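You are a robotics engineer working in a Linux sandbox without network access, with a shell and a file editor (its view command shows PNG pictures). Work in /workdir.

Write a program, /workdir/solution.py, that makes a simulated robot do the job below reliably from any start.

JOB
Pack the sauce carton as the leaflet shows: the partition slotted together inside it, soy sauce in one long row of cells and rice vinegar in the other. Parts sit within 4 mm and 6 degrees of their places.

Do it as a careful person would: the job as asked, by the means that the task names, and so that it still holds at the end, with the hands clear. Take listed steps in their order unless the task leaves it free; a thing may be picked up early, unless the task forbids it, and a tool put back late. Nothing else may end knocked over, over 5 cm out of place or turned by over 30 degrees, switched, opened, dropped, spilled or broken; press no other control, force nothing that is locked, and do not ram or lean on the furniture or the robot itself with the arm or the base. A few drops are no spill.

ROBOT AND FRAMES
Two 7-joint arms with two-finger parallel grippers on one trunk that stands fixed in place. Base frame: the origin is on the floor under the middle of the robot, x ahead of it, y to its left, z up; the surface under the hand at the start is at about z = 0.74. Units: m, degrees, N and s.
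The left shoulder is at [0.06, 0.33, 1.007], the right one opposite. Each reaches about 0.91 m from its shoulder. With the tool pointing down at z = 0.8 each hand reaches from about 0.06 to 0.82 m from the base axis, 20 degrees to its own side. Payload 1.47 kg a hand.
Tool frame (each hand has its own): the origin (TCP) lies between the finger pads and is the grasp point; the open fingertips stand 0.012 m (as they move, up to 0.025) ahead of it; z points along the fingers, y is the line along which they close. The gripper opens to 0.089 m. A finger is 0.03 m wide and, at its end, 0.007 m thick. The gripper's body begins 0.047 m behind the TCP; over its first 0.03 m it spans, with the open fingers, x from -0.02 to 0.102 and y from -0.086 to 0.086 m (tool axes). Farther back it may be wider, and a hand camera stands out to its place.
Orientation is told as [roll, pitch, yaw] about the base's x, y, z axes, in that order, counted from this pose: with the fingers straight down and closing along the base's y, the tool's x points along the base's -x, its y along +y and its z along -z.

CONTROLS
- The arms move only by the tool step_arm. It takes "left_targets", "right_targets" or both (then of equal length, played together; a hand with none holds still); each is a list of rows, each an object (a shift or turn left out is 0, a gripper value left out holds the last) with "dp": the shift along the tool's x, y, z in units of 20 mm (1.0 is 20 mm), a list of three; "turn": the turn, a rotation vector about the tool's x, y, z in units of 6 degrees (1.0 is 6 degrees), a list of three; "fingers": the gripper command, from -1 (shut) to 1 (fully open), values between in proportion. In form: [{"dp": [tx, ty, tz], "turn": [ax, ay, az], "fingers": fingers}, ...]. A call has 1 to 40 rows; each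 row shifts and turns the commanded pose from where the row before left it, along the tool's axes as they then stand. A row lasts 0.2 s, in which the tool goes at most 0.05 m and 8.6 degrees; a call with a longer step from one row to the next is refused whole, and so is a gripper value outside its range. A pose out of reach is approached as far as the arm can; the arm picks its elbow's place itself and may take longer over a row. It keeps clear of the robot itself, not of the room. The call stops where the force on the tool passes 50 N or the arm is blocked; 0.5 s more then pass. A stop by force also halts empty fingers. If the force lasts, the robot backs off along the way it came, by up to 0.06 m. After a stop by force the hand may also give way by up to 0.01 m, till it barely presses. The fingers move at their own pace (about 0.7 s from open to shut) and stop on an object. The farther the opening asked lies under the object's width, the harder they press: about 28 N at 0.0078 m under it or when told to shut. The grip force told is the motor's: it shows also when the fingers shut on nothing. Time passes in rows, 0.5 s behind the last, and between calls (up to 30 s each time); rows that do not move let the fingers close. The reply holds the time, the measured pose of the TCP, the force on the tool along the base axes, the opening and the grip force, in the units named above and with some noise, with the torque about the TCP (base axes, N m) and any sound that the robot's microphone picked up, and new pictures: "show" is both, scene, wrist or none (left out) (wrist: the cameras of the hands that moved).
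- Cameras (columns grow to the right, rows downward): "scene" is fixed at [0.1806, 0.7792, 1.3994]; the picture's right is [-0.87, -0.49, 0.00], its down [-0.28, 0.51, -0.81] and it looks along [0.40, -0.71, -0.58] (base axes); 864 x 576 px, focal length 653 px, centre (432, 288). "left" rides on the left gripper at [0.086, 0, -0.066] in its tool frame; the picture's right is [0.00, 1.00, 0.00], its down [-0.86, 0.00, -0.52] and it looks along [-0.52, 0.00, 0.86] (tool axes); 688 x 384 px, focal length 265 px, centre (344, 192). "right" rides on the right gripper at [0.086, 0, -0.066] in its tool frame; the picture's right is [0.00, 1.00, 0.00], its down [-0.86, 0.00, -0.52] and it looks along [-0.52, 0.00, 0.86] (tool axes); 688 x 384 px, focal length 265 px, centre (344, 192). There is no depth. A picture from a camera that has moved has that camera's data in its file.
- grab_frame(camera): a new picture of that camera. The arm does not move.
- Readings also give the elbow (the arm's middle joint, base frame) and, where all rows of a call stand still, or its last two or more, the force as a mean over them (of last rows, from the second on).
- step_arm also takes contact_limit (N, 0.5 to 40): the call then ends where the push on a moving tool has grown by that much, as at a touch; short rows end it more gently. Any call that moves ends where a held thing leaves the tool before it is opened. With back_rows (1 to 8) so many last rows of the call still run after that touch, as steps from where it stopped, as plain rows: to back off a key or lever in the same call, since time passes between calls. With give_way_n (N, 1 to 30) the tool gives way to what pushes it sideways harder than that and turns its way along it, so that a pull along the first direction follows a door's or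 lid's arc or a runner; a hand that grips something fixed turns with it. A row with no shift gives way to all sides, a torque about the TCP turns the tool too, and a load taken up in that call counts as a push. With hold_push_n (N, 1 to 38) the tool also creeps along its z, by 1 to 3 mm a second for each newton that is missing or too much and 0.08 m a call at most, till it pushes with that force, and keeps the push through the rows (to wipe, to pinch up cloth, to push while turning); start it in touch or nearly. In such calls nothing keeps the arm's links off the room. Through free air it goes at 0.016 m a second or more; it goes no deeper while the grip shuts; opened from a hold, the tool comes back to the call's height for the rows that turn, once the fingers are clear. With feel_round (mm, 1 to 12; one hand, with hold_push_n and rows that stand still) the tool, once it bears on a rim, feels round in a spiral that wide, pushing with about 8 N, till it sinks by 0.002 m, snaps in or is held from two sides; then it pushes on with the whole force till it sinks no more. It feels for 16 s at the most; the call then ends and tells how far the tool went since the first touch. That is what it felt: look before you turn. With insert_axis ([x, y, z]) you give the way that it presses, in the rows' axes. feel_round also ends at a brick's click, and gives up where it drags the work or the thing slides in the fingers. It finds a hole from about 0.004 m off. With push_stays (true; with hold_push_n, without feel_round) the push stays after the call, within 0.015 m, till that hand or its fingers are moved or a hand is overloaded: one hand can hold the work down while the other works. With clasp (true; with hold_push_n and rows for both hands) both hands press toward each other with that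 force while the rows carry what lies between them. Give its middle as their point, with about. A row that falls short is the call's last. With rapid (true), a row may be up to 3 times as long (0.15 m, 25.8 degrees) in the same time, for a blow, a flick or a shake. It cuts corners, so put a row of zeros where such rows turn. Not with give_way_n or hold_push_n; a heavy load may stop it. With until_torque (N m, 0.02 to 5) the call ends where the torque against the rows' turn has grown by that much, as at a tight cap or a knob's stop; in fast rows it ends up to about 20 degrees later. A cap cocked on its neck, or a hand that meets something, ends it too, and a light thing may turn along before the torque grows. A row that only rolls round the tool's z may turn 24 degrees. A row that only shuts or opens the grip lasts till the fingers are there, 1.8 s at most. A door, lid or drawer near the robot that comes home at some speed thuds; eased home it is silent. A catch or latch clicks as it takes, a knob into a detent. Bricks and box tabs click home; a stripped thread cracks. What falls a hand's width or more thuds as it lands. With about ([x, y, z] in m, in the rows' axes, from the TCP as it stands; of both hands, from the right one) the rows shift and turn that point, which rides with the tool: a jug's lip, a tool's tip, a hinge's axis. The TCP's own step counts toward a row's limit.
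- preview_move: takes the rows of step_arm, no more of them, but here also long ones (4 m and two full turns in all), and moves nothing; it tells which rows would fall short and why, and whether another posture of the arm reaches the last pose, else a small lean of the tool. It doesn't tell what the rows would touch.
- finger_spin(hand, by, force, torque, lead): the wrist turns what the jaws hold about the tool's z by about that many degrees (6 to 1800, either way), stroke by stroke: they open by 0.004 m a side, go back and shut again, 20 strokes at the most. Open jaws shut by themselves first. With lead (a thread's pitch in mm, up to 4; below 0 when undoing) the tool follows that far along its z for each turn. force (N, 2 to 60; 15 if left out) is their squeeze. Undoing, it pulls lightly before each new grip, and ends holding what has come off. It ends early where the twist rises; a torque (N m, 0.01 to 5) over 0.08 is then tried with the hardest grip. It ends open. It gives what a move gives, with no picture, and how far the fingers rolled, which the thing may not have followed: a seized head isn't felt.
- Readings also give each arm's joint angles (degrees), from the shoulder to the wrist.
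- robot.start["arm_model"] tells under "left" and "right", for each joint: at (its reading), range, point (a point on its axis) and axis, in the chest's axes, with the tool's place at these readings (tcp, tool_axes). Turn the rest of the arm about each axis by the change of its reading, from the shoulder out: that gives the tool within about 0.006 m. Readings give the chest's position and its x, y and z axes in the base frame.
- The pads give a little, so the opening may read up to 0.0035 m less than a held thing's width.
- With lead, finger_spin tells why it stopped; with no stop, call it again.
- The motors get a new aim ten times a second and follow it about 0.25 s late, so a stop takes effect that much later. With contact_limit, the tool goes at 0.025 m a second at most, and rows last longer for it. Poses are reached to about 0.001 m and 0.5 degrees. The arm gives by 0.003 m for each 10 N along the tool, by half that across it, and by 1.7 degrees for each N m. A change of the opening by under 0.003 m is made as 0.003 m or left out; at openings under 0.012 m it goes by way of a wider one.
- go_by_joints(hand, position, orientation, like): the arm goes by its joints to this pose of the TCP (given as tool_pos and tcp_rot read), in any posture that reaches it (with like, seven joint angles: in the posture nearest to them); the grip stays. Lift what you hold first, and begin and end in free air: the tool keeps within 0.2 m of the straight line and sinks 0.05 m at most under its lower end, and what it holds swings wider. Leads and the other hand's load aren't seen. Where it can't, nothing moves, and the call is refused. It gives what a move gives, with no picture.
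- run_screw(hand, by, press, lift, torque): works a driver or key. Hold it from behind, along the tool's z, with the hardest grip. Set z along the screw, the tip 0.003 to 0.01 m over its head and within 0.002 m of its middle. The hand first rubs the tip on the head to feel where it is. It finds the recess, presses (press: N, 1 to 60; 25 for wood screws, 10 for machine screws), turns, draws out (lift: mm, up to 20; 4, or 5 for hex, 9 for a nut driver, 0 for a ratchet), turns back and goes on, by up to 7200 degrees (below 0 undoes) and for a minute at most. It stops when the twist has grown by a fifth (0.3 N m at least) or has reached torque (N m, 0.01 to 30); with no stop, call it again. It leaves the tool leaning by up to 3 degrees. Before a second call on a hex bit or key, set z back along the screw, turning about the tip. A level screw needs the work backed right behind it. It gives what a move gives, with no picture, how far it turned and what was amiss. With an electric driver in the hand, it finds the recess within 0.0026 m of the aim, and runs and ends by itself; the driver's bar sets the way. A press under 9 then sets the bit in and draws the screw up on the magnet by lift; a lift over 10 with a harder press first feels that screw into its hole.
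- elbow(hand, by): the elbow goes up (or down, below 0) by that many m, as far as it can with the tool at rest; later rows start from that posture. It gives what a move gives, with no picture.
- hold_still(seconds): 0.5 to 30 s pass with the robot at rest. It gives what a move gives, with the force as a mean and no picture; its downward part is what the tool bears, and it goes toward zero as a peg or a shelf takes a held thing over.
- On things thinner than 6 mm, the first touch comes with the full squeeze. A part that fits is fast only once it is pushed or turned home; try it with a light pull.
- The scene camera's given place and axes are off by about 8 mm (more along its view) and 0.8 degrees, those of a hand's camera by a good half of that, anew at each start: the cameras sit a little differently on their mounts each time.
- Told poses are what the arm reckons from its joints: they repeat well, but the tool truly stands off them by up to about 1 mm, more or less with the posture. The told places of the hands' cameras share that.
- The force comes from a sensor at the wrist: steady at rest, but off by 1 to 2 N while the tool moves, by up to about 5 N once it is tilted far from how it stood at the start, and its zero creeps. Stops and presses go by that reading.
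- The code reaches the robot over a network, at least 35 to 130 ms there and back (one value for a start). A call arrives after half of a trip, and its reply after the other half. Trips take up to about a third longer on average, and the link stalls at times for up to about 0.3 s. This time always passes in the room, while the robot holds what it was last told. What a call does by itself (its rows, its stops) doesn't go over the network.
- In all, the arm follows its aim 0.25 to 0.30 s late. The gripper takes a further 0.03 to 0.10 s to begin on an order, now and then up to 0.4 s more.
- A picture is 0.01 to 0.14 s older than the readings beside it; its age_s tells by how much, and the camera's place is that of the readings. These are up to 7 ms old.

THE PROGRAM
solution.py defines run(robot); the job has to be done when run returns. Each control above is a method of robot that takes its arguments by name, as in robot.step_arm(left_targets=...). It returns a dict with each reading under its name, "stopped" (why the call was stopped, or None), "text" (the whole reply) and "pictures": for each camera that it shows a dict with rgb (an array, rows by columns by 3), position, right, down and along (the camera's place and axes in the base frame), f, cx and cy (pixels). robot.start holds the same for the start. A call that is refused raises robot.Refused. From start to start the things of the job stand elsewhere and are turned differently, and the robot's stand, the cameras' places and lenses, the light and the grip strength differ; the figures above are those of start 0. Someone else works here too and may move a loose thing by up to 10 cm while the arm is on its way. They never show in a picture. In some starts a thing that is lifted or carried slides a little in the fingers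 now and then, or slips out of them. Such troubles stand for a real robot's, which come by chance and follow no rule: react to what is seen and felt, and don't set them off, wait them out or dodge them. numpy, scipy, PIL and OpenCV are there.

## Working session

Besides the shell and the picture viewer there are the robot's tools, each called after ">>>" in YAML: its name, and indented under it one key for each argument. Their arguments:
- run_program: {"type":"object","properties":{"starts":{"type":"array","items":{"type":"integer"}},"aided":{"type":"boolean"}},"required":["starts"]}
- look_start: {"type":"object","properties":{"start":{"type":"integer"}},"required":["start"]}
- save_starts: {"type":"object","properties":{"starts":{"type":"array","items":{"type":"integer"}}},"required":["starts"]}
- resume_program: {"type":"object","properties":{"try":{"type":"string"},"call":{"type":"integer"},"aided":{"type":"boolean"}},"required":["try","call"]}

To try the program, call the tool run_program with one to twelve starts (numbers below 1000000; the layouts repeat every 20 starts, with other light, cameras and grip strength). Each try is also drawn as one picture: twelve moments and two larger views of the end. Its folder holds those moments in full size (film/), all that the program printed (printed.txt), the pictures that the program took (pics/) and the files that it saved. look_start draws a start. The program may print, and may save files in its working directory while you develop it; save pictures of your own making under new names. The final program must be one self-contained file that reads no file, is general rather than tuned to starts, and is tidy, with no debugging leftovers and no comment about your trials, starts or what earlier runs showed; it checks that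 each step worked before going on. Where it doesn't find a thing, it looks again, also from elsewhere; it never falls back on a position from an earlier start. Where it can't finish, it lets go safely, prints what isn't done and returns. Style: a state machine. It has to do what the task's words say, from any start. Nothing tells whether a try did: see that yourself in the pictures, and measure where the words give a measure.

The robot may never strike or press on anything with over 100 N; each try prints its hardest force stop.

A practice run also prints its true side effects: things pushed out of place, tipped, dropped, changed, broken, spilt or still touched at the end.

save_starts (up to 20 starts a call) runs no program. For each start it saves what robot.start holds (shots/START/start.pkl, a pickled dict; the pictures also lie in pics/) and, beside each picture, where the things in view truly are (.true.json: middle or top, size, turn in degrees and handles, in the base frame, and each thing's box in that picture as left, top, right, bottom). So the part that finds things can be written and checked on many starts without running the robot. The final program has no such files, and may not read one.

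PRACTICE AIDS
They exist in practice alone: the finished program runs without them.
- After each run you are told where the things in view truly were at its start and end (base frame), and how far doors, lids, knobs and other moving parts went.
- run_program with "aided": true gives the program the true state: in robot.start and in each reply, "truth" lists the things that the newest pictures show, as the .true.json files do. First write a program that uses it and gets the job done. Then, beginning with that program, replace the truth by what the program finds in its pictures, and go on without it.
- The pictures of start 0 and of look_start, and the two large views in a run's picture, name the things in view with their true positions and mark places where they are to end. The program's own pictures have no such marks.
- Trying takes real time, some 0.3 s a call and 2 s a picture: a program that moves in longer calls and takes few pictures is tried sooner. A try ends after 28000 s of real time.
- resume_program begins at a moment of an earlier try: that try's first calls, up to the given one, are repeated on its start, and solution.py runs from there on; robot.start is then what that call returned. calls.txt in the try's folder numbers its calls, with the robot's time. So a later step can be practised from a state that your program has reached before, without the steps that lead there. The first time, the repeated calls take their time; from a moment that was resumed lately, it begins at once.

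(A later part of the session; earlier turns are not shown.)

>>> run_program:
  starts: [124,125,126,127,129,130,131,132,133,134]
  aided: true

```text
start 124: the program ran to its end; ended at 456 s after 250 calls; force stops 0; side effects: none; picture: runs/031_start124/film.png
truly, at the start (base frame, m): open sauce carton middle [0.578, 0.069, 0.773], turned -90.0 degrees; long partition strip middle [0.576, 0.372, 0.795], turned -82.0 degrees; short partition strip middle [0.525, 0.307, 0.795], turned -82.0 degrees; short partition strip middle [0.633, 0.438, 0.795], turned -82.0 degrees; short partition strip middle [0.454, 0.414, 0.795], turned -82.0 degrees; soy sauce bottle middle [0.444, 0.006, 0.815], turned 115.0 degrees; soy sauce bottle middle [0.702, -0.224, 0.815], turned -2.0 degrees; soy sauce bottle middle [0.516, -0.166, 0.815], turned 119.0 degrees; soy sauce bottle middle [0.61, -0.134, 0.815], turned 41.0 degrees; rice vinegar bottle middle [0.869, -0.349, 0.815], turned -131.0 degrees; rice vinegar bottle middle [0.702, 0.023, 0.815], turned 142.0 degrees; rice vinegar bottle middle [0.432, -0.085, 0.815], turned 142.0 degrees; rice vinegar bottle middle [0.716, -0.076, 0.815], turned 145.0 degrees; strip holder middle [0.552, 0.369, 0.753], turned -82.0 degrees
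truly, at the end (base frame, m): open sauce carton middle [0.577, 0.07, 0.773], turned -91.0 degrees; long partition strip middle [0.578, 0.071, 0.789], turned 89.0 degrees; short partition strip middle [0.577, 0.071, 0.789], turned -1.0 degrees; short partition strip middle [0.579, 0.126, 0.789], turned 179.0 degrees; short partition strip middle [0.576, 0.015, 0.789], turned 179.0 degrees; soy sauce bottle middle [0.444, 0.006, 0.815], turned 115.0 degrees; soy sauce bottle middle [0.702, -0.224, 0.815], turned -2.0 degrees; soy sauce bottle middle [0.516, -0.166, 0.815], turned 119.0 degrees; soy sauce bottle middle [0.61, -0.134, 0.815], turned 41.0 degrees; rice vinegar bottle middle [0.869, -0.349, 0.815], turned -131.0 degrees; rice vinegar bottle middle [0.702, 0.023, 0.815], turned 142.0 degrees; rice vinegar bottle middle [0.432, -0.085, 0.815], turned 142.0 degrees; rice vinegar bottle middle [0.716, -0.076, 0.815], turned 145.0 degrees; strip holder middle [0.552, 0.369, 0.753], turned -82.0 degrees; leaflet middle [0.894, 0.013, 0.873], turned -80.0 degrees
CARRY: the left arm did not get to its pose: dropped on purpose

start 125: the program ran to its end; ended at 800 s after 395 calls; force stops 0; side effects: none; picture: runs/031_start125/film.png
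truly, at the start (base frame, m): open sauce carton middle [0.656, 0.025, 0.773], turned -11.0 degrees; long partition strip middle [0.645, 0.254, 0.795], turned -87.0 degrees; short partition strip middle [0.588, 0.193, 0.795], turned -87.0 degrees; short partition strip middle [0.707, 0.315, 0.795], turned -87.0 degrees; short partition strip middle [0.527, 0.306, 0.795], turned -87.0 degrees; soy sauce bottle middle [0.675, -0.556, 0.815], turned 150.0 degrees; soy sauce bottle middle [0.491, -0.511, 0.815], turned 140.0 degrees; soy sauce bottle middle [0.89, -0.286, 0.815], turned 138.0 degrees; soy sauce bottle middle [0.471, 0.013, 0.815], turned 143.0 degrees; rice vinegar bottle middle [0.729, -0.323, 0.815], turned 137.0 degrees; rice vinegar bottle middle [0.538, -0.333, 0.815], turned -112.0 degrees; rice vinegar bottle middle [0.655, -0.13, 0.815], turned 27.0 degrees; rice vinegar bottle middle [0.637, -0.306, 0.815], turned -48.0 degrees; strip holder middle [0.62, 0.252, 0.753], turned -87.0 degrees
truly, at the end (base frame, m): open sauce carton middle [0.63, 0.03, 0.773], turned -10.0 degrees; long partition strip middle [0.626, 0.002, 0.779], turned -10.0 degrees; short partition strip middle [0.615, 0.09, 0.81], turned -99.0 degrees; short partition strip middle [0.707, 0.315, 0.795], turned -87.0 degrees; short partition strip middle [0.527, 0.306, 0.795], turned -87.0 degrees; soy sauce bottle middle [0.675, -0.556, 0.815], turned 150.0 degrees; soy sauce bottle middle [0.491, -0.511, 0.815], turned 140.0 degrees; soy sauce bottle middle [0.89, -0.286, 0.815], turned 138.0 degrees; soy sauce bottle middle [0.471, 0.013, 0.815], turned 143.0 degrees; rice vinegar bottle middle [0.729, -0.323, 0.815], turned 137.0 degrees; rice vinegar bottle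 middle [0.538, -0.333, 0.815], turned -112.0 degrees; rice vinegar bottle middle [0.655, -0.13, 0.815], turned 27.0 degrees; rice vinegar bottle middle [0.637, -0.306, 0.815], turned -48.0 degrees
CARRY: the left arm did not get to its pose: dropped on purpose
SURVEY: the left arm did not get to its pose
RECOVER: the left arm did not get to its pose
RECOVER: the left arm did not get to its pose
RECOVER: the left arm did not get to its pose
RECOVER: the left arm did not get to its pose
RECOVER: the left arm did not get to its pose
RECOVER: the left arm did not get to its pose
RECOVER: the left arm did not get to its pose
RECOVER: the left arm did not get to its pose
RECOVER: the left arm did not get to its pose
RECOVER: the left arm did not get to its pose
RECOVER: the left arm did not get to its pose
RECOVER: the left arm did not get to its pose
RECOVER: the left arm did not get to its pose
RECOVER: the left arm did not get to its pose
RECOVER: the left arm did not get to its pose
RECOVER: the left arm did not get to its pose
RECOVER: the left arm did not get to its pose
RECOVER: the left arm did not get to its pose
RECOVER: the left arm did not get to its pose
RECOVER: the left arm did not get to its pose
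RECOVER: the left arm did not get to its pose
RECOVER: the left arm did not get to its pose
RECOVER: the left arm did not get to its pose
RECOVER: the left arm did not get to its pose
RECOVER: the left arm did not get to its pose
RECOVER: the left arm did not get to its pose
RECOVER: the left arm did not get to its pose
FINISH: the left arm did not get to its pose
Not done: 1 x long strip not packed; 3 x short strip not packed; 4 x soy sauce bottle not packed; 4 x rice vinegar bottle not packed

start 126: the program ran to its end; ended at 606 s after 353 calls; force stops 0; side effects: none; picture: runs/031_start126/film.png
truly, at the start (base frame, m): open sauce carton middle [0.473, -0.037, 0.773], turned -1.0 degrees; long partition strip middle [0.54, 0.362, 0.795], turned -88.0 degrees; short partition strip middle [0.482, 0.302, 0.795], turned -88.0 degrees; short partition strip middle [0.603, 0.422, 0.795], turned -88.0 degrees; short partition strip middle [0.423, 0.416, 0.795], turned -88.0 degrees; soy sauce bottle middle [0.378, 0.163, 0.815], turned -126.0 degrees; soy sauce bottle middle [0.589, -0.318, 0.815], turned -21.0 degrees; soy sauce bottle middle [0.423, -0.45, 0.815], turned 169.0 degrees; soy sauce bottle middle [0.547, -0.181, 0.815], turned -70.0 degrees; rice vinegar bottle middle [0.387, -0.16, 0.815], turned -109.0 degrees; rice vinegar bottle middle [0.643, 0.073, 0.815], turned 175.0 degrees; rice vinegar bottle middle [0.647, -0.178, 0.815], turned -86.0 degrees; rice vinegar bottle middle [0.521, -0.429, 0.815], turned -89.0 degrees; strip holder middle [0.515, 0.361, 0.753], turned -88.0 degrees; leaflet middle [0.832, 0.01, 0.873], turned -86.0 degrees
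truly, at the end (base frame, m): open sauce carton middle [0.473, -0.037, 0.773], turned -1.0 degrees; long partition strip middle [0.474, -0.036, 0.789], turned 179.0 degrees; short partition strip middle [0.473, -0.036, 0.789], turned -91.0 degrees; short partition strip middle [0.603, 0.422, 0.795], turned -88.0 degrees; short partition strip middle [0.423, 0.416, 0.795], turned -88.0 degrees; soy sauce bottle middle [0.378, 0.163, 0.815], turned -126.0 degrees; soy sauce bottle middle [0.589, -0.318, 0.815], turned -21.0 degrees; soy sauce bottle middle [0.423, -0.45, 0.815], turned 169.0 degrees; soy sauce bottle middle [0.547, -0.181, 0.815], turned -70.0 degrees; rice vinegar bottle middle [0.387, -0.16, 0.815], turned -109.0 degrees; rice vinegar bottle middle [0.643, 0.073, 0.815], turned 175.0 degrees; rice vinegar bottle middle [0.647, -0.178, 0.815], turned -86.0 degrees; rice vinegar bottle middle [0.521, -0.429, 0.815], turned -89.0 degrees; strip holder middle [0.515, 0.361, 0.753], turned -88.0 degrees
CARRY: the left arm did not get to its pose: dropped on purpose
HAND_OVER: the left arm did not get to its pose: stopped in row 13 (left hand): the held thing left the tool; the commanded pose is now the measured one
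PICK: the right arm did not get to its pose
RECOVER: the right arm did not get to its pose
RECOVER: the right arm did not get to its pose
RECOVER: the right arm did not get to its pose
RECOVER: the right arm did not get to its pose
RECOVER: the right arm did not get to its pose
RECOVER: the right arm did not get to its pose
RECOVER: the right arm did not get to its pose
RECOVER: the right arm did not get to its pose
RECOVER: the right arm did not get to its pose
RECOVER: the right arm did not get to its pose
RECOVER: the right arm did not get to its pose
RECOVER: the right arm did not get to its pose
RECOVER: the right arm did not get to its pose
RECOVER: the right arm did not get to its pose
RECOVER: the right arm did not get to its pose
RECOVER: the right arm did not get to its pose
RECOVER: the right arm did not get to its pose
RECOVER: the right arm did not get to its pose
RECOVER: the right arm did not get to its pose
RECOVER: the right arm did not get to its pose
RECOVER: the right arm did not get to its pose
RECOVER: the right arm did not get to its pose
RECOVER: the right arm did not get to its pose
RECOVER: the right arm did not get to its pose
RECOVER: the right arm did not get to its pose
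RECOVER: the right arm did not get to its pose
FINISH: the right arm did not get to its pose
Not done: 2 x short strip not packed; 4 x soy sauce bottle not packed; 4 x rice vinegar bottle not packed

start 127: the program ran to its end; ended at 452 s after 252 calls; force stops 0; side effects: none; picture: runs/031_start127/film.png
truly, at the start (base frame, m): open sauce carton middle [0.536, 0.033, 0.773], turned -65.0 degrees; long partition strip middle [0.445, 0.366, 0.795], turned -98.0 degrees; short partition strip middle [0.378, 0.317, 0.795], turned -98.0 degrees; short partition strip middle [0.517, 0.415, 0.795], turned -98.0 degrees; short partition strip middle [0.339, 0.439, 0.795], turned -98.0 degrees; soy sauce bottle middle [0.625, -0.192, 0.815], turned 80.0 degrees; soy sauce bottle middle [0.324, -0.255, 0.815], turned -1.0 degrees; soy sauce bottle middle [0.356, -0.402, 0.815], turned -53.0 degrees; soy sauce bottle middle [0.387, 0.085, 0.815], turned 161.0 degrees; rice vinegar bottle middle [0.532, -0.205, 0.815], turned -24.0 degrees; rice vinegar bottle middle [0.36, 0.003, 0.815], turned 139.0 degrees; rice vinegar bottle middle [0.597, -0.295, 0.815], turned -36.0 degrees; rice vinegar bottle middle [0.386, -0.137, 0.815], turned -35.0 degrees; strip holder middle [0.42, 0.369, 0.753], turned -98.0 degrees; leaflet middle [0.772, -0.042, 0.873], turned -90.0 degrees
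truly, at the end (base frame, m): open sauce carton middle [0.536, 0.034, 0.773], turned -65.0 degrees; long partition strip middle [0.535, 0.035, 0.789], turned 115.0 degrees; short partition strip middle [0.535, 0.035, 0.789], turned -155.0 degrees; short partition strip middle [0.559, -0.016, 0.789], turned 25.0 degrees; short partition strip middle [0.512, 0.086, 0.789], turned -155.0 degrees; soy sauce bottle middle [0.625, -0.192, 0.815], turned 80.0 degrees; soy sauce bottle middle [0.324, -0.255, 0.815], turned -1.0 degrees; soy sauce bottle middle [0.356, -0.402, 0.815], turned -53.0 degrees; soy sauce bottle middle [0.387, 0.085, 0.815], turned 161.0 degrees; rice vinegar bottle middle [0.532, -0.205, 0.815], turned -24.0 degrees; rice vinegar bottle middle [0.36, 0.003, 0.815], turned 139.0 degrees; rice vinegar bottle middle [0.597, -0.295, 0.815], turned -36.0 degrees; rice vinegar bottle middle [0.386, -0.137, 0.815], turned -35.0 degrees; leaflet middle [0.772, -0.042, 0.873], turned -90.0 degrees; strip holder middle [0.42, 0.369, 0.753], turned -98.0 degrees
CARRY: the left arm did not get to its pose: dropped on purpose

start 129: the program ran to its end; ended at 345 s after 199 calls; force stops 0; side effects: none; picture: runs/031_start129/film.png
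truly, at the start (base frame, m): open sauce carton middle [0.399, 0.05, 0.773], turned -155.0 degrees; long partition strip middle [0.39, 0.315, 0.795], turned -79.0 degrees; short partition strip middle [0.342, 0.246, 0.795], turned -79.0 degrees; short partition strip middle [0.442, 0.384, 0.795], turned -79.0 degrees; short partition strip middle [0.266, 0.35, 0.795], turned -79.0 degrees; soy sauce bottle middle [0.522, -0.292, 0.815], turned -47.0 degrees; soy sauce bottle middle [0.245, -0.412, 0.815], turned 154.0 degrees; soy sauce bottle middle [0.276, -0.097, 0.815], turned -2.0 degrees; soy sauce bottle middle [0.439, -0.213, 0.815], turned 64.0 degrees; rice vinegar bottle middle [0.432, -0.295, 0.815], turned 32.0 degrees; rice vinegar bottle middle [0.299, -0.226, 0.815], turned 1.0 degrees; rice vinegar bottle middle [0.39, -0.464, 0.815], turned -112.0 degrees; rice vinegar bottle middle [0.628, -0.257, 0.815], turned -170.0 degrees; leaflet middle [0.681, 0.088, 0.873], turned -82.0 degrees; strip holder middle [0.365, 0.31, 0.753], turned -79.0 degrees
truly, at the end (base frame, m): open sauce carton middle [0.398, 0.049, 0.773], turned -155.0 degrees; long partition strip middle [0.399, 0.049, 0.789], turned 26.0 degrees; short partition strip middle [0.399, 0.049, 0.789], turned -65.0 degrees; short partition strip middle [0.45, 0.074, 0.789], turned 117.0 degrees; short partition strip middle [0.348, 0.025, 0.789], turned 114.0 degrees; soy sauce bottle middle [0.522, -0.292, 0.815], turned -47.0 degrees; soy sauce bottle middle [0.245, -0.412, 0.815], turned 154.0 degrees; soy sauce bottle middle [0.276, -0.097, 0.815], turned -2.0 degrees; soy sauce bottle middle [0.439, -0.213, 0.815], turned 64.0 degrees; rice vinegar bottle middle [0.432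, -0.295, 0.815], turned 32.0 degrees; rice vinegar bottle middle [0.299, -0.226, 0.815], turned 1.0 degrees; rice vinegar bottle middle [0.39, -0.464, 0.815], turned -112.0 degrees; rice vinegar bottle middle [0.628, -0.257, 0.815], turned -170.0 degrees; leaflet middle [0.681, 0.088, 0.873], turned -82.0 degrees; strip holder middle [0.365, 0.31, 0.753], turned -79.0 degrees
CARRY: the left arm did not get to its pose: dropped on purpose

start 130: the program ran to its end; ended at 409 s after 219 calls; force stops 0; side effects: none; picture: runs/031_start130/film.png
truly, at the start (base frame, m): open sauce carton middle [0.405, 0.112, 0.773], turned 175.0 degrees; long partition strip middle [0.424, 0.389, 0.795], turned -80.0 degrees; short partition strip middle [0.375, 0.322, 0.795], turned -80.0 degrees; short partition strip middle [0.478, 0.458, 0.795], turned -80.0 degrees; short partition strip middle [0.301, 0.427, 0.795], turned -80.0 degrees; soy sauce bottle middle [0.536, -0.031, 0.815], turned -8.0 degrees; soy sauce bottle middle [0.736, -0.14, 0.815], turned -139.0 degrees; soy sauce bottle middle [0.399, -0.252, 0.815], turned -151.0 degrees; soy sauce bottle middle [0.53, -0.146, 0.815], turned -106.0 degrees; rice vinegar bottle middle [0.418, -0.378, 0.815], turned 113.0 degrees; rice vinegar bottle middle [0.305, -0.104, 0.815], turned -45.0 degrees; rice vinegar bottle middle [0.511, -0.281, 0.815], turned 144.0 degrees; rice vinegar bottle middle [0.627, -0.277, 0.815], turned -175.0 degrees; leaflet middle [0.717, 0.13, 0.873], turned -96.0 degrees; strip holder middle [0.399, 0.385, 0.753], turned -80.0 degrees
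truly, at the end (base frame, m): open sauce carton middle [0.404, 0.112, 0.773], turned 175.0 degrees; long partition strip middle [0.403, 0.112, 0.789], turned 175.0 degrees; short partition strip middle [0.403, 0.112, 0.789], turned 86.0 degrees; short partition strip middle [0.347, 0.116, 0.789], turned 86.0 degrees; short partition strip middle [0.459, 0.107, 0.789], turned 85.0 degrees; soy sauce bottle middle [0.536, -0.031, 0.815], turned -8.0 degrees; soy sauce bottle middle [0.736, -0.14, 0.815], turned -139.0 degrees; soy sauce bottle middle [0.399, -0.252, 0.815], turned -151.0 degrees; soy sauce bottle middle [0.53, -0.146, 0.815], turned -106.0 degrees; rice vinegar bottle middle [0.418, -0.378, 0.815], turned 113.0 degrees; rice vinegar bottle middle [0.305, -0.104, 0.815], turned -45.0 degrees; rice vinegar bottle middle [0.511, -0.281, 0.815], turned 144.0 degrees; rice vinegar bottle middle [0.627, -0.277, 0.815], turned -175.0 degrees; strip holder middle [0.399, 0.385, 0.753], turned -80.0 degrees; leaflet middle [0.717, 0.13, 0.873], turned -96.0 degrees
CARRY: the left arm did not get to its pose: dropped on purpose

start 131: the program ran to its end; ended at 560 s after 275 calls; force stops 0; side effects: none; picture: runs/031_start131/film.png
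truly, at the start (base frame, m): open sauce carton middle [0.476, -0.026, 0.773], turned 177.0 degrees; long partition strip middle [0.58, 0.234, 0.795], turned -63.0 degrees; short partition strip middle [0.552, 0.155, 0.795], turned -63.0 degrees; short partition strip middle [0.612, 0.315, 0.795], turned -63.0 degrees; short partition strip middle [0.451, 0.234, 0.795], turned -63.0 degrees; soy sauce bottle middle [0.406, -0.332, 0.815], turned -99.0 degrees; soy sauce bottle middle [0.515, -0.405, 0.815], turned -14.0 degrees; soy sauce bottle middle [0.611, -0.335, 0.815], turned 114.0 degrees; soy sauce bottle middle [0.64, -0.106, 0.815], turned 178.0 degrees; rice vinegar bottle middle [0.445, -0.524, 0.815], turned -21.0 degrees; rice vinegar bottle middle [0.816, -0.41, 0.815], turned -142.0 degrees; rice vinegar bottle middle [0.536, -0.177, 0.815], turned -46.0 degrees; rice vinegar bottle middle [0.603, -0.457, 0.815], turned 84.0 degrees; strip holder middle [0.557, 0.223, 0.753], turned -63.0 degrees
truly, at the end (base frame, m): open sauce carton middle [0.476, -0.026, 0.773], turned 177.0 degrees; long partition strip middle [0.513, 0.142, 0.805], turned -63.0 degrees; short partition strip middle [0.555, 0.157, 0.795], turned -63.0 degrees; short partition strip middle [0.612, 0.315, 0.795], turned -63.0 degrees; short partition strip middle [0.447, 0.232, 0.795], turned -63.0 degrees; soy sauce bottle middle [0.406, -0.332, 0.815], turned -99.0 degrees; soy sauce bottle middle [0.515, -0.405, 0.815], turned -14.0 degrees; soy sauce bottle middle [0.611, -0.335, 0.815], turned 114.0 degrees; soy sauce bottle middle [0.64, -0.106, 0.815], turned 178.0 degrees; rice vinegar bottle middle [0.445, -0.524, 0.815], turned -21.0 degrees; rice vinegar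 bottle middle [0.816, -0.41, 0.815], turned -142.0 degrees; rice vinegar bottle middle [0.536, -0.177, 0.815], turned -46.0 degrees; rice vinegar bottle middle [0.603, -0.457, 0.815], turned 84.0 degrees
CARRY: the left arm did not get to its pose: dropped on purpose
SURVEY: the left arm did not get to its pose
RECOVER: the left arm did not get to its pose
RECOVER: the left arm did not get to its pose
RECOVER: the left arm did not get to its pose
RECOVER: the left arm did not get to its pose
RECOVER: the left arm did not get to its pose
RECOVER: the left arm did not get to its pose
RECOVER: the left arm did not get to its pose
RECOVER: the left arm did not get to its pose
RECOVER: the left arm did not get to its pose
RECOVER: the left arm did not get to its pose
RECOVER: the left arm did not get to its pose
RECOVER: the left arm did not get to its pose
RECOVER: the left arm did not get to its pose
RECOVER: the left arm did not get to its pose
RECOVER: the left arm did not get to its pose
RECOVER: the left arm did not get to its pose
RECOVER: the left arm did not get to its pose
RECOVER: the left arm did not get to its pose
RECOVER: the left arm did not get to its pose
RECOVER: the left arm did not get to its pose
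RECOVER: the left arm did not get to its pose
RECOVER: the left arm did not get to its pose
RECOVER: the left arm did not get to its pose
RECOVER: the left arm did not get to its pose
RECOVER: the left arm did not get to its pose
RECOVER: the left arm did not get to its pose
RECOVER: the left arm did not get to its pose
FINISH: the left arm did not get to its pose
Not done: 1 x long strip not packed; 3 x short strip not packed; 4 x soy sauce bottle not packed; 4 x rice vinegar bottle not packed

start 132: the program ran to its end; ended at 591 s after 335 calls; force stops 0; side effects: none; picture: runs/031_start132/film.png
truly, at the start (base frame, m): open sauce carton middle [0.57, -0.098, 0.773], turned -94.0 degrees; long partition strip middle [0.642, 0.208, 0.795], turned -95.0 degrees; short partition strip middle [0.577, 0.155, 0.795], turned -95.0 degrees; short partition strip middle [0.711, 0.26, 0.795], turned -95.0 degrees; short partition strip middle [0.532, 0.276, 0.795], turned -95.0 degrees; soy sauce bottle middle [0.576, -0.305, 0.815], turned 51.0 degrees; soy sauce bottle middle [0.686, -0.51, 0.815], turned -37.0 degrees; soy sauce bottle middle [0.735, -0.335, 0.815], turned -155.0 degrees; soy sauce bottle middle [0.442, 0.01, 0.815], turned 157.0 degrees; rice vinegar bottle middle [0.693, -0.106, 0.815], turned 54.0 degrees; rice vinegar bottle middle [0.483, -0.485, 0.815], turned -18.0 degrees; rice vinegar bottle middle [0.454, -0.172, 0.815], turned -19.0 degrees; rice vinegar bottle middle [0.581, -0.506, 0.815], turned 38.0 degrees; strip holder middle [0.617, 0.21, 0.753], turned -95.0 degrees
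truly, at the end (base frame, m): open sauce carton middle [0.57, -0.096, 0.773], turned -94.0 degrees; long partition strip middle [0.569, -0.096, 0.789], turned -94.0 degrees; short partition strip middle [0.57, -0.096, 0.789], turned -4.0 degrees; short partition strip middle [0.573, 0.03, 0.799], turned 140.0 degrees; short partition strip middle [0.566, -0.152, 0.789], turned 176.0 degrees; soy sauce bottle middle [0.576, -0.305, 0.815], turned 51.0 degrees; soy sauce bottle middle [0.686, -0.51, 0.815], turned -37.0 degrees; soy sauce bottle middle [0.735, -0.335, 0.815], turned -155.0 degrees; soy sauce bottle middle [0.442, 0.01, 0.815], turned 157.0 degrees; rice vinegar bottle middle [0.693, -0.106, 0.815], turned 54.0 degrees; rice vinegar bottle middle [0.483, -0.485, 0.815], turned -18.0 degrees; rice vinegar bottle middle [0.454, -0.172, 0.815], turned -19.0 degrees; rice vinegar bottle middle [0.581, -0.506, 0.815], turned 38.0 degrees
CARRY: the left arm did not get to its pose: dropped on purpose
SURVEY: the left arm did not get to its pose
RECOVER: the left arm did not get to its pose
RECOVER: the left arm did not get to its pose
RECOVER: the left arm did not get to its pose
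RECOVER: the left arm did not get to its pose
RECOVER: the left arm did not get to its pose
RECOVER: the left arm did not get to its pose
RECOVER: the left arm did not get to its pose
RECOVER: the left arm did not get to its pose
RECOVER: the left arm did not get to its pose
RECOVER: the left arm did not get to its pose
RECOVER: the left arm did not get to its pose
RECOVER: the left arm did not get to its pose
RECOVER: the left arm did not get to its pose
RECOVER: the left arm did not get to its pose
RECOVER: the left arm did not get to its pose
RECOVER: the left arm did not get to its pose
RECOVER: the left arm did not get to its pose
RECOVER: the left arm did not get to its pose
RECOVER: the left arm did not get to its pose
RECOVER: the left arm did not get to its pose
RECOVER: the left arm did not get to its pose
RECOVER: the left arm did not get to its pose
RECOVER: the left arm did not get to its pose
RECOVER: the left arm did not get to its pose
RECOVER: the left arm did not get to its pose
RECOVER: the left arm did not get to its pose
RECOVER: the left arm did not get to its pose
FINISH: the left arm did not get to its pose
Not done: 1 x short strip not packed; 4 x soy sauce bottle not packed; 4 x rice vinegar bottle not packed

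start 133: the program ran to its end; ended at 442 s after 233 calls; force stops 0; side effects: none; picture: runs/031_start133/film.png
truly, at the start (base frame, m): open sauce carton middle [0.43, -0.005, 0.773], turned -98.0 degrees; long partition strip middle [0.63, 0.266, 0.795], turned -92.0 degrees; short partition strip middle [0.569, 0.21, 0.795], turned -92.0 degrees; short partition strip middle [0.697, 0.322, 0.795], turned -92.0 degrees; short partition strip middle [0.517, 0.328, 0.795], turned -92.0 degrees; soy sauce bottle middle [0.713, -0.472, 0.815], turned 129.0 degrees; soy sauce bottle middle [0.514, -0.402, 0.815], turned -48.0 degrees; soy sauce bottle middle [0.433, -0.382, 0.815], turned 84.0 degrees; soy sauce bottle middle [0.563, 0.017, 0.815], turned 49.0 degrees; rice vinegar bottle middle [0.593, -0.127, 0.815], turned 146.0 degrees; rice vinegar bottle middle [0.604, -0.549, 0.815], turned 55.0 degrees; rice vinegar bottle middle [0.694, -0.235, 0.815], turned 81.0 degrees; rice vinegar bottle middle [0.654, -0.312, 0.815], turned 140.0 degrees; strip holder middle [0.605, 0.267, 0.753], turned -92.0 degrees
truly, at the end (base frame, m): open sauce carton middle [0.429, -0.004, 0.773], turned -98.0 degrees; long partition strip middle [0.429, -0.005, 0.789], turned 82.0 degrees; short partition strip middle [0.429, -0.005, 0.789], turned -8.0 degrees; short partition strip middle [0.437, 0.05, 0.789], turned 172.0 degrees; short partition strip middle [0.421, -0.06, 0.789], turned -8.0 degrees; soy sauce bottle middle [0.713, -0.472, 0.815], turned 129.0 degrees; soy sauce bottle middle [0.514, -0.402, 0.815], turned -48.0 degrees; soy sauce bottle middle [0.433, -0.382, 0.815], turned 84.0 degrees; soy sauce bottle middle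 [0.563, 0.017, 0.815], turned 49.0 degrees; rice vinegar bottle middle [0.593, -0.127, 0.815], turned 146.0 degrees; rice vinegar bottle middle [0.604, -0.549, 0.815], turned 55.0 degrees; rice vinegar bottle middle [0.694, -0.235, 0.815], turned 81.0 degrees; rice vinegar bottle middle [0.654, -0.312, 0.815], turned 140.0 degrees; strip holder middle [0.605, 0.267, 0.753], turned -92.0 degrees
CARRY: the left arm did not get to its pose: dropped on purpose

start 134: the program ran to its end; ended at 425 s after 225 calls; force stops 0; side effects: none; picture: runs/031_start134/film.png
truly, at the start (base frame, m): open sauce carton middle [0.393, 0.047, 0.773], turned -8.0 degrees; long partition strip middle [0.55, 0.304, 0.795], turned -93.0 degrees; short partition strip middle [0.487, 0.249, 0.795], turned -93.0 degrees; short partition strip middle [0.617, 0.359, 0.795], turned -93.0 degrees; short partition strip middle [0.437, 0.367, 0.795], turned -93.0 degrees; soy sauce bottle middle [0.528, -0.141, 0.815], turned -56.0 degrees; soy sauce bottle middle [0.504, -0.386, 0.815], turned -163.0 degrees; soy sauce bottle middle [0.599, -0.286, 0.815], turned 124.0 degrees; soy sauce bottle middle [0.354, -0.428, 0.815], turned -8.0 degrees; rice vinegar bottle middle [0.514, -0.479, 0.815], turned -53.0 degrees; rice vinegar bottle middle [0.435, -0.293, 0.815], turned -61.0 degrees; rice vinegar bottle middle [0.308, -0.137, 0.815], turned -174.0 degrees; rice vinegar bottle middle [0.563, 0.001, 0.815], turned 1.0 degrees; strip holder middle [0.525, 0.305, 0.753], turned -93.0 degrees; leaflet middle [0.799, -0.005, 0.873], turned -98.0 degrees
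truly, at the end (base frame, m): open sauce carton middle [0.392, 0.048, 0.773], turned -8.0 degrees; long partition strip middle [0.393, 0.047, 0.789], turned 172.0 degrees; short partition strip middle [0.393, 0.047, 0.789], turned -98.0 degrees; short partition strip middle [0.338, 0.055, 0.789], turned -98.0 degrees; short partition strip middle [0.448, 0.04, 0.789], turned 82.0 degrees; soy sauce bottle middle [0.528, -0.141, 0.815], turned -56.0 degrees; soy sauce bottle middle [0.504, -0.386, 0.815], turned -163.0 degrees; soy sauce bottle middle [0.599, -0.286, 0.815], turned 124.0 degrees; soy sauce bottle middle [0.354, -0.428, 0.815], turned -8.0 degrees; rice vinegar bottle middle [0.514, -0.479, 0.815], turned -53.0 degrees; rice vinegar bottle middle [0.435, -0.293, 0.815], turned -61.0 degrees; rice vinegar bottle middle [0.308, -0.137, 0.815], turned -174.0 degrees; rice vinegar bottle middle [0.563, 0.001, 0.815], turned 1.0 degrees; strip holder middle [0.525, 0.305, 0.753], turned -93.0 degrees
CARRY: the left arm did not get to its pose: dropped on purpose
```

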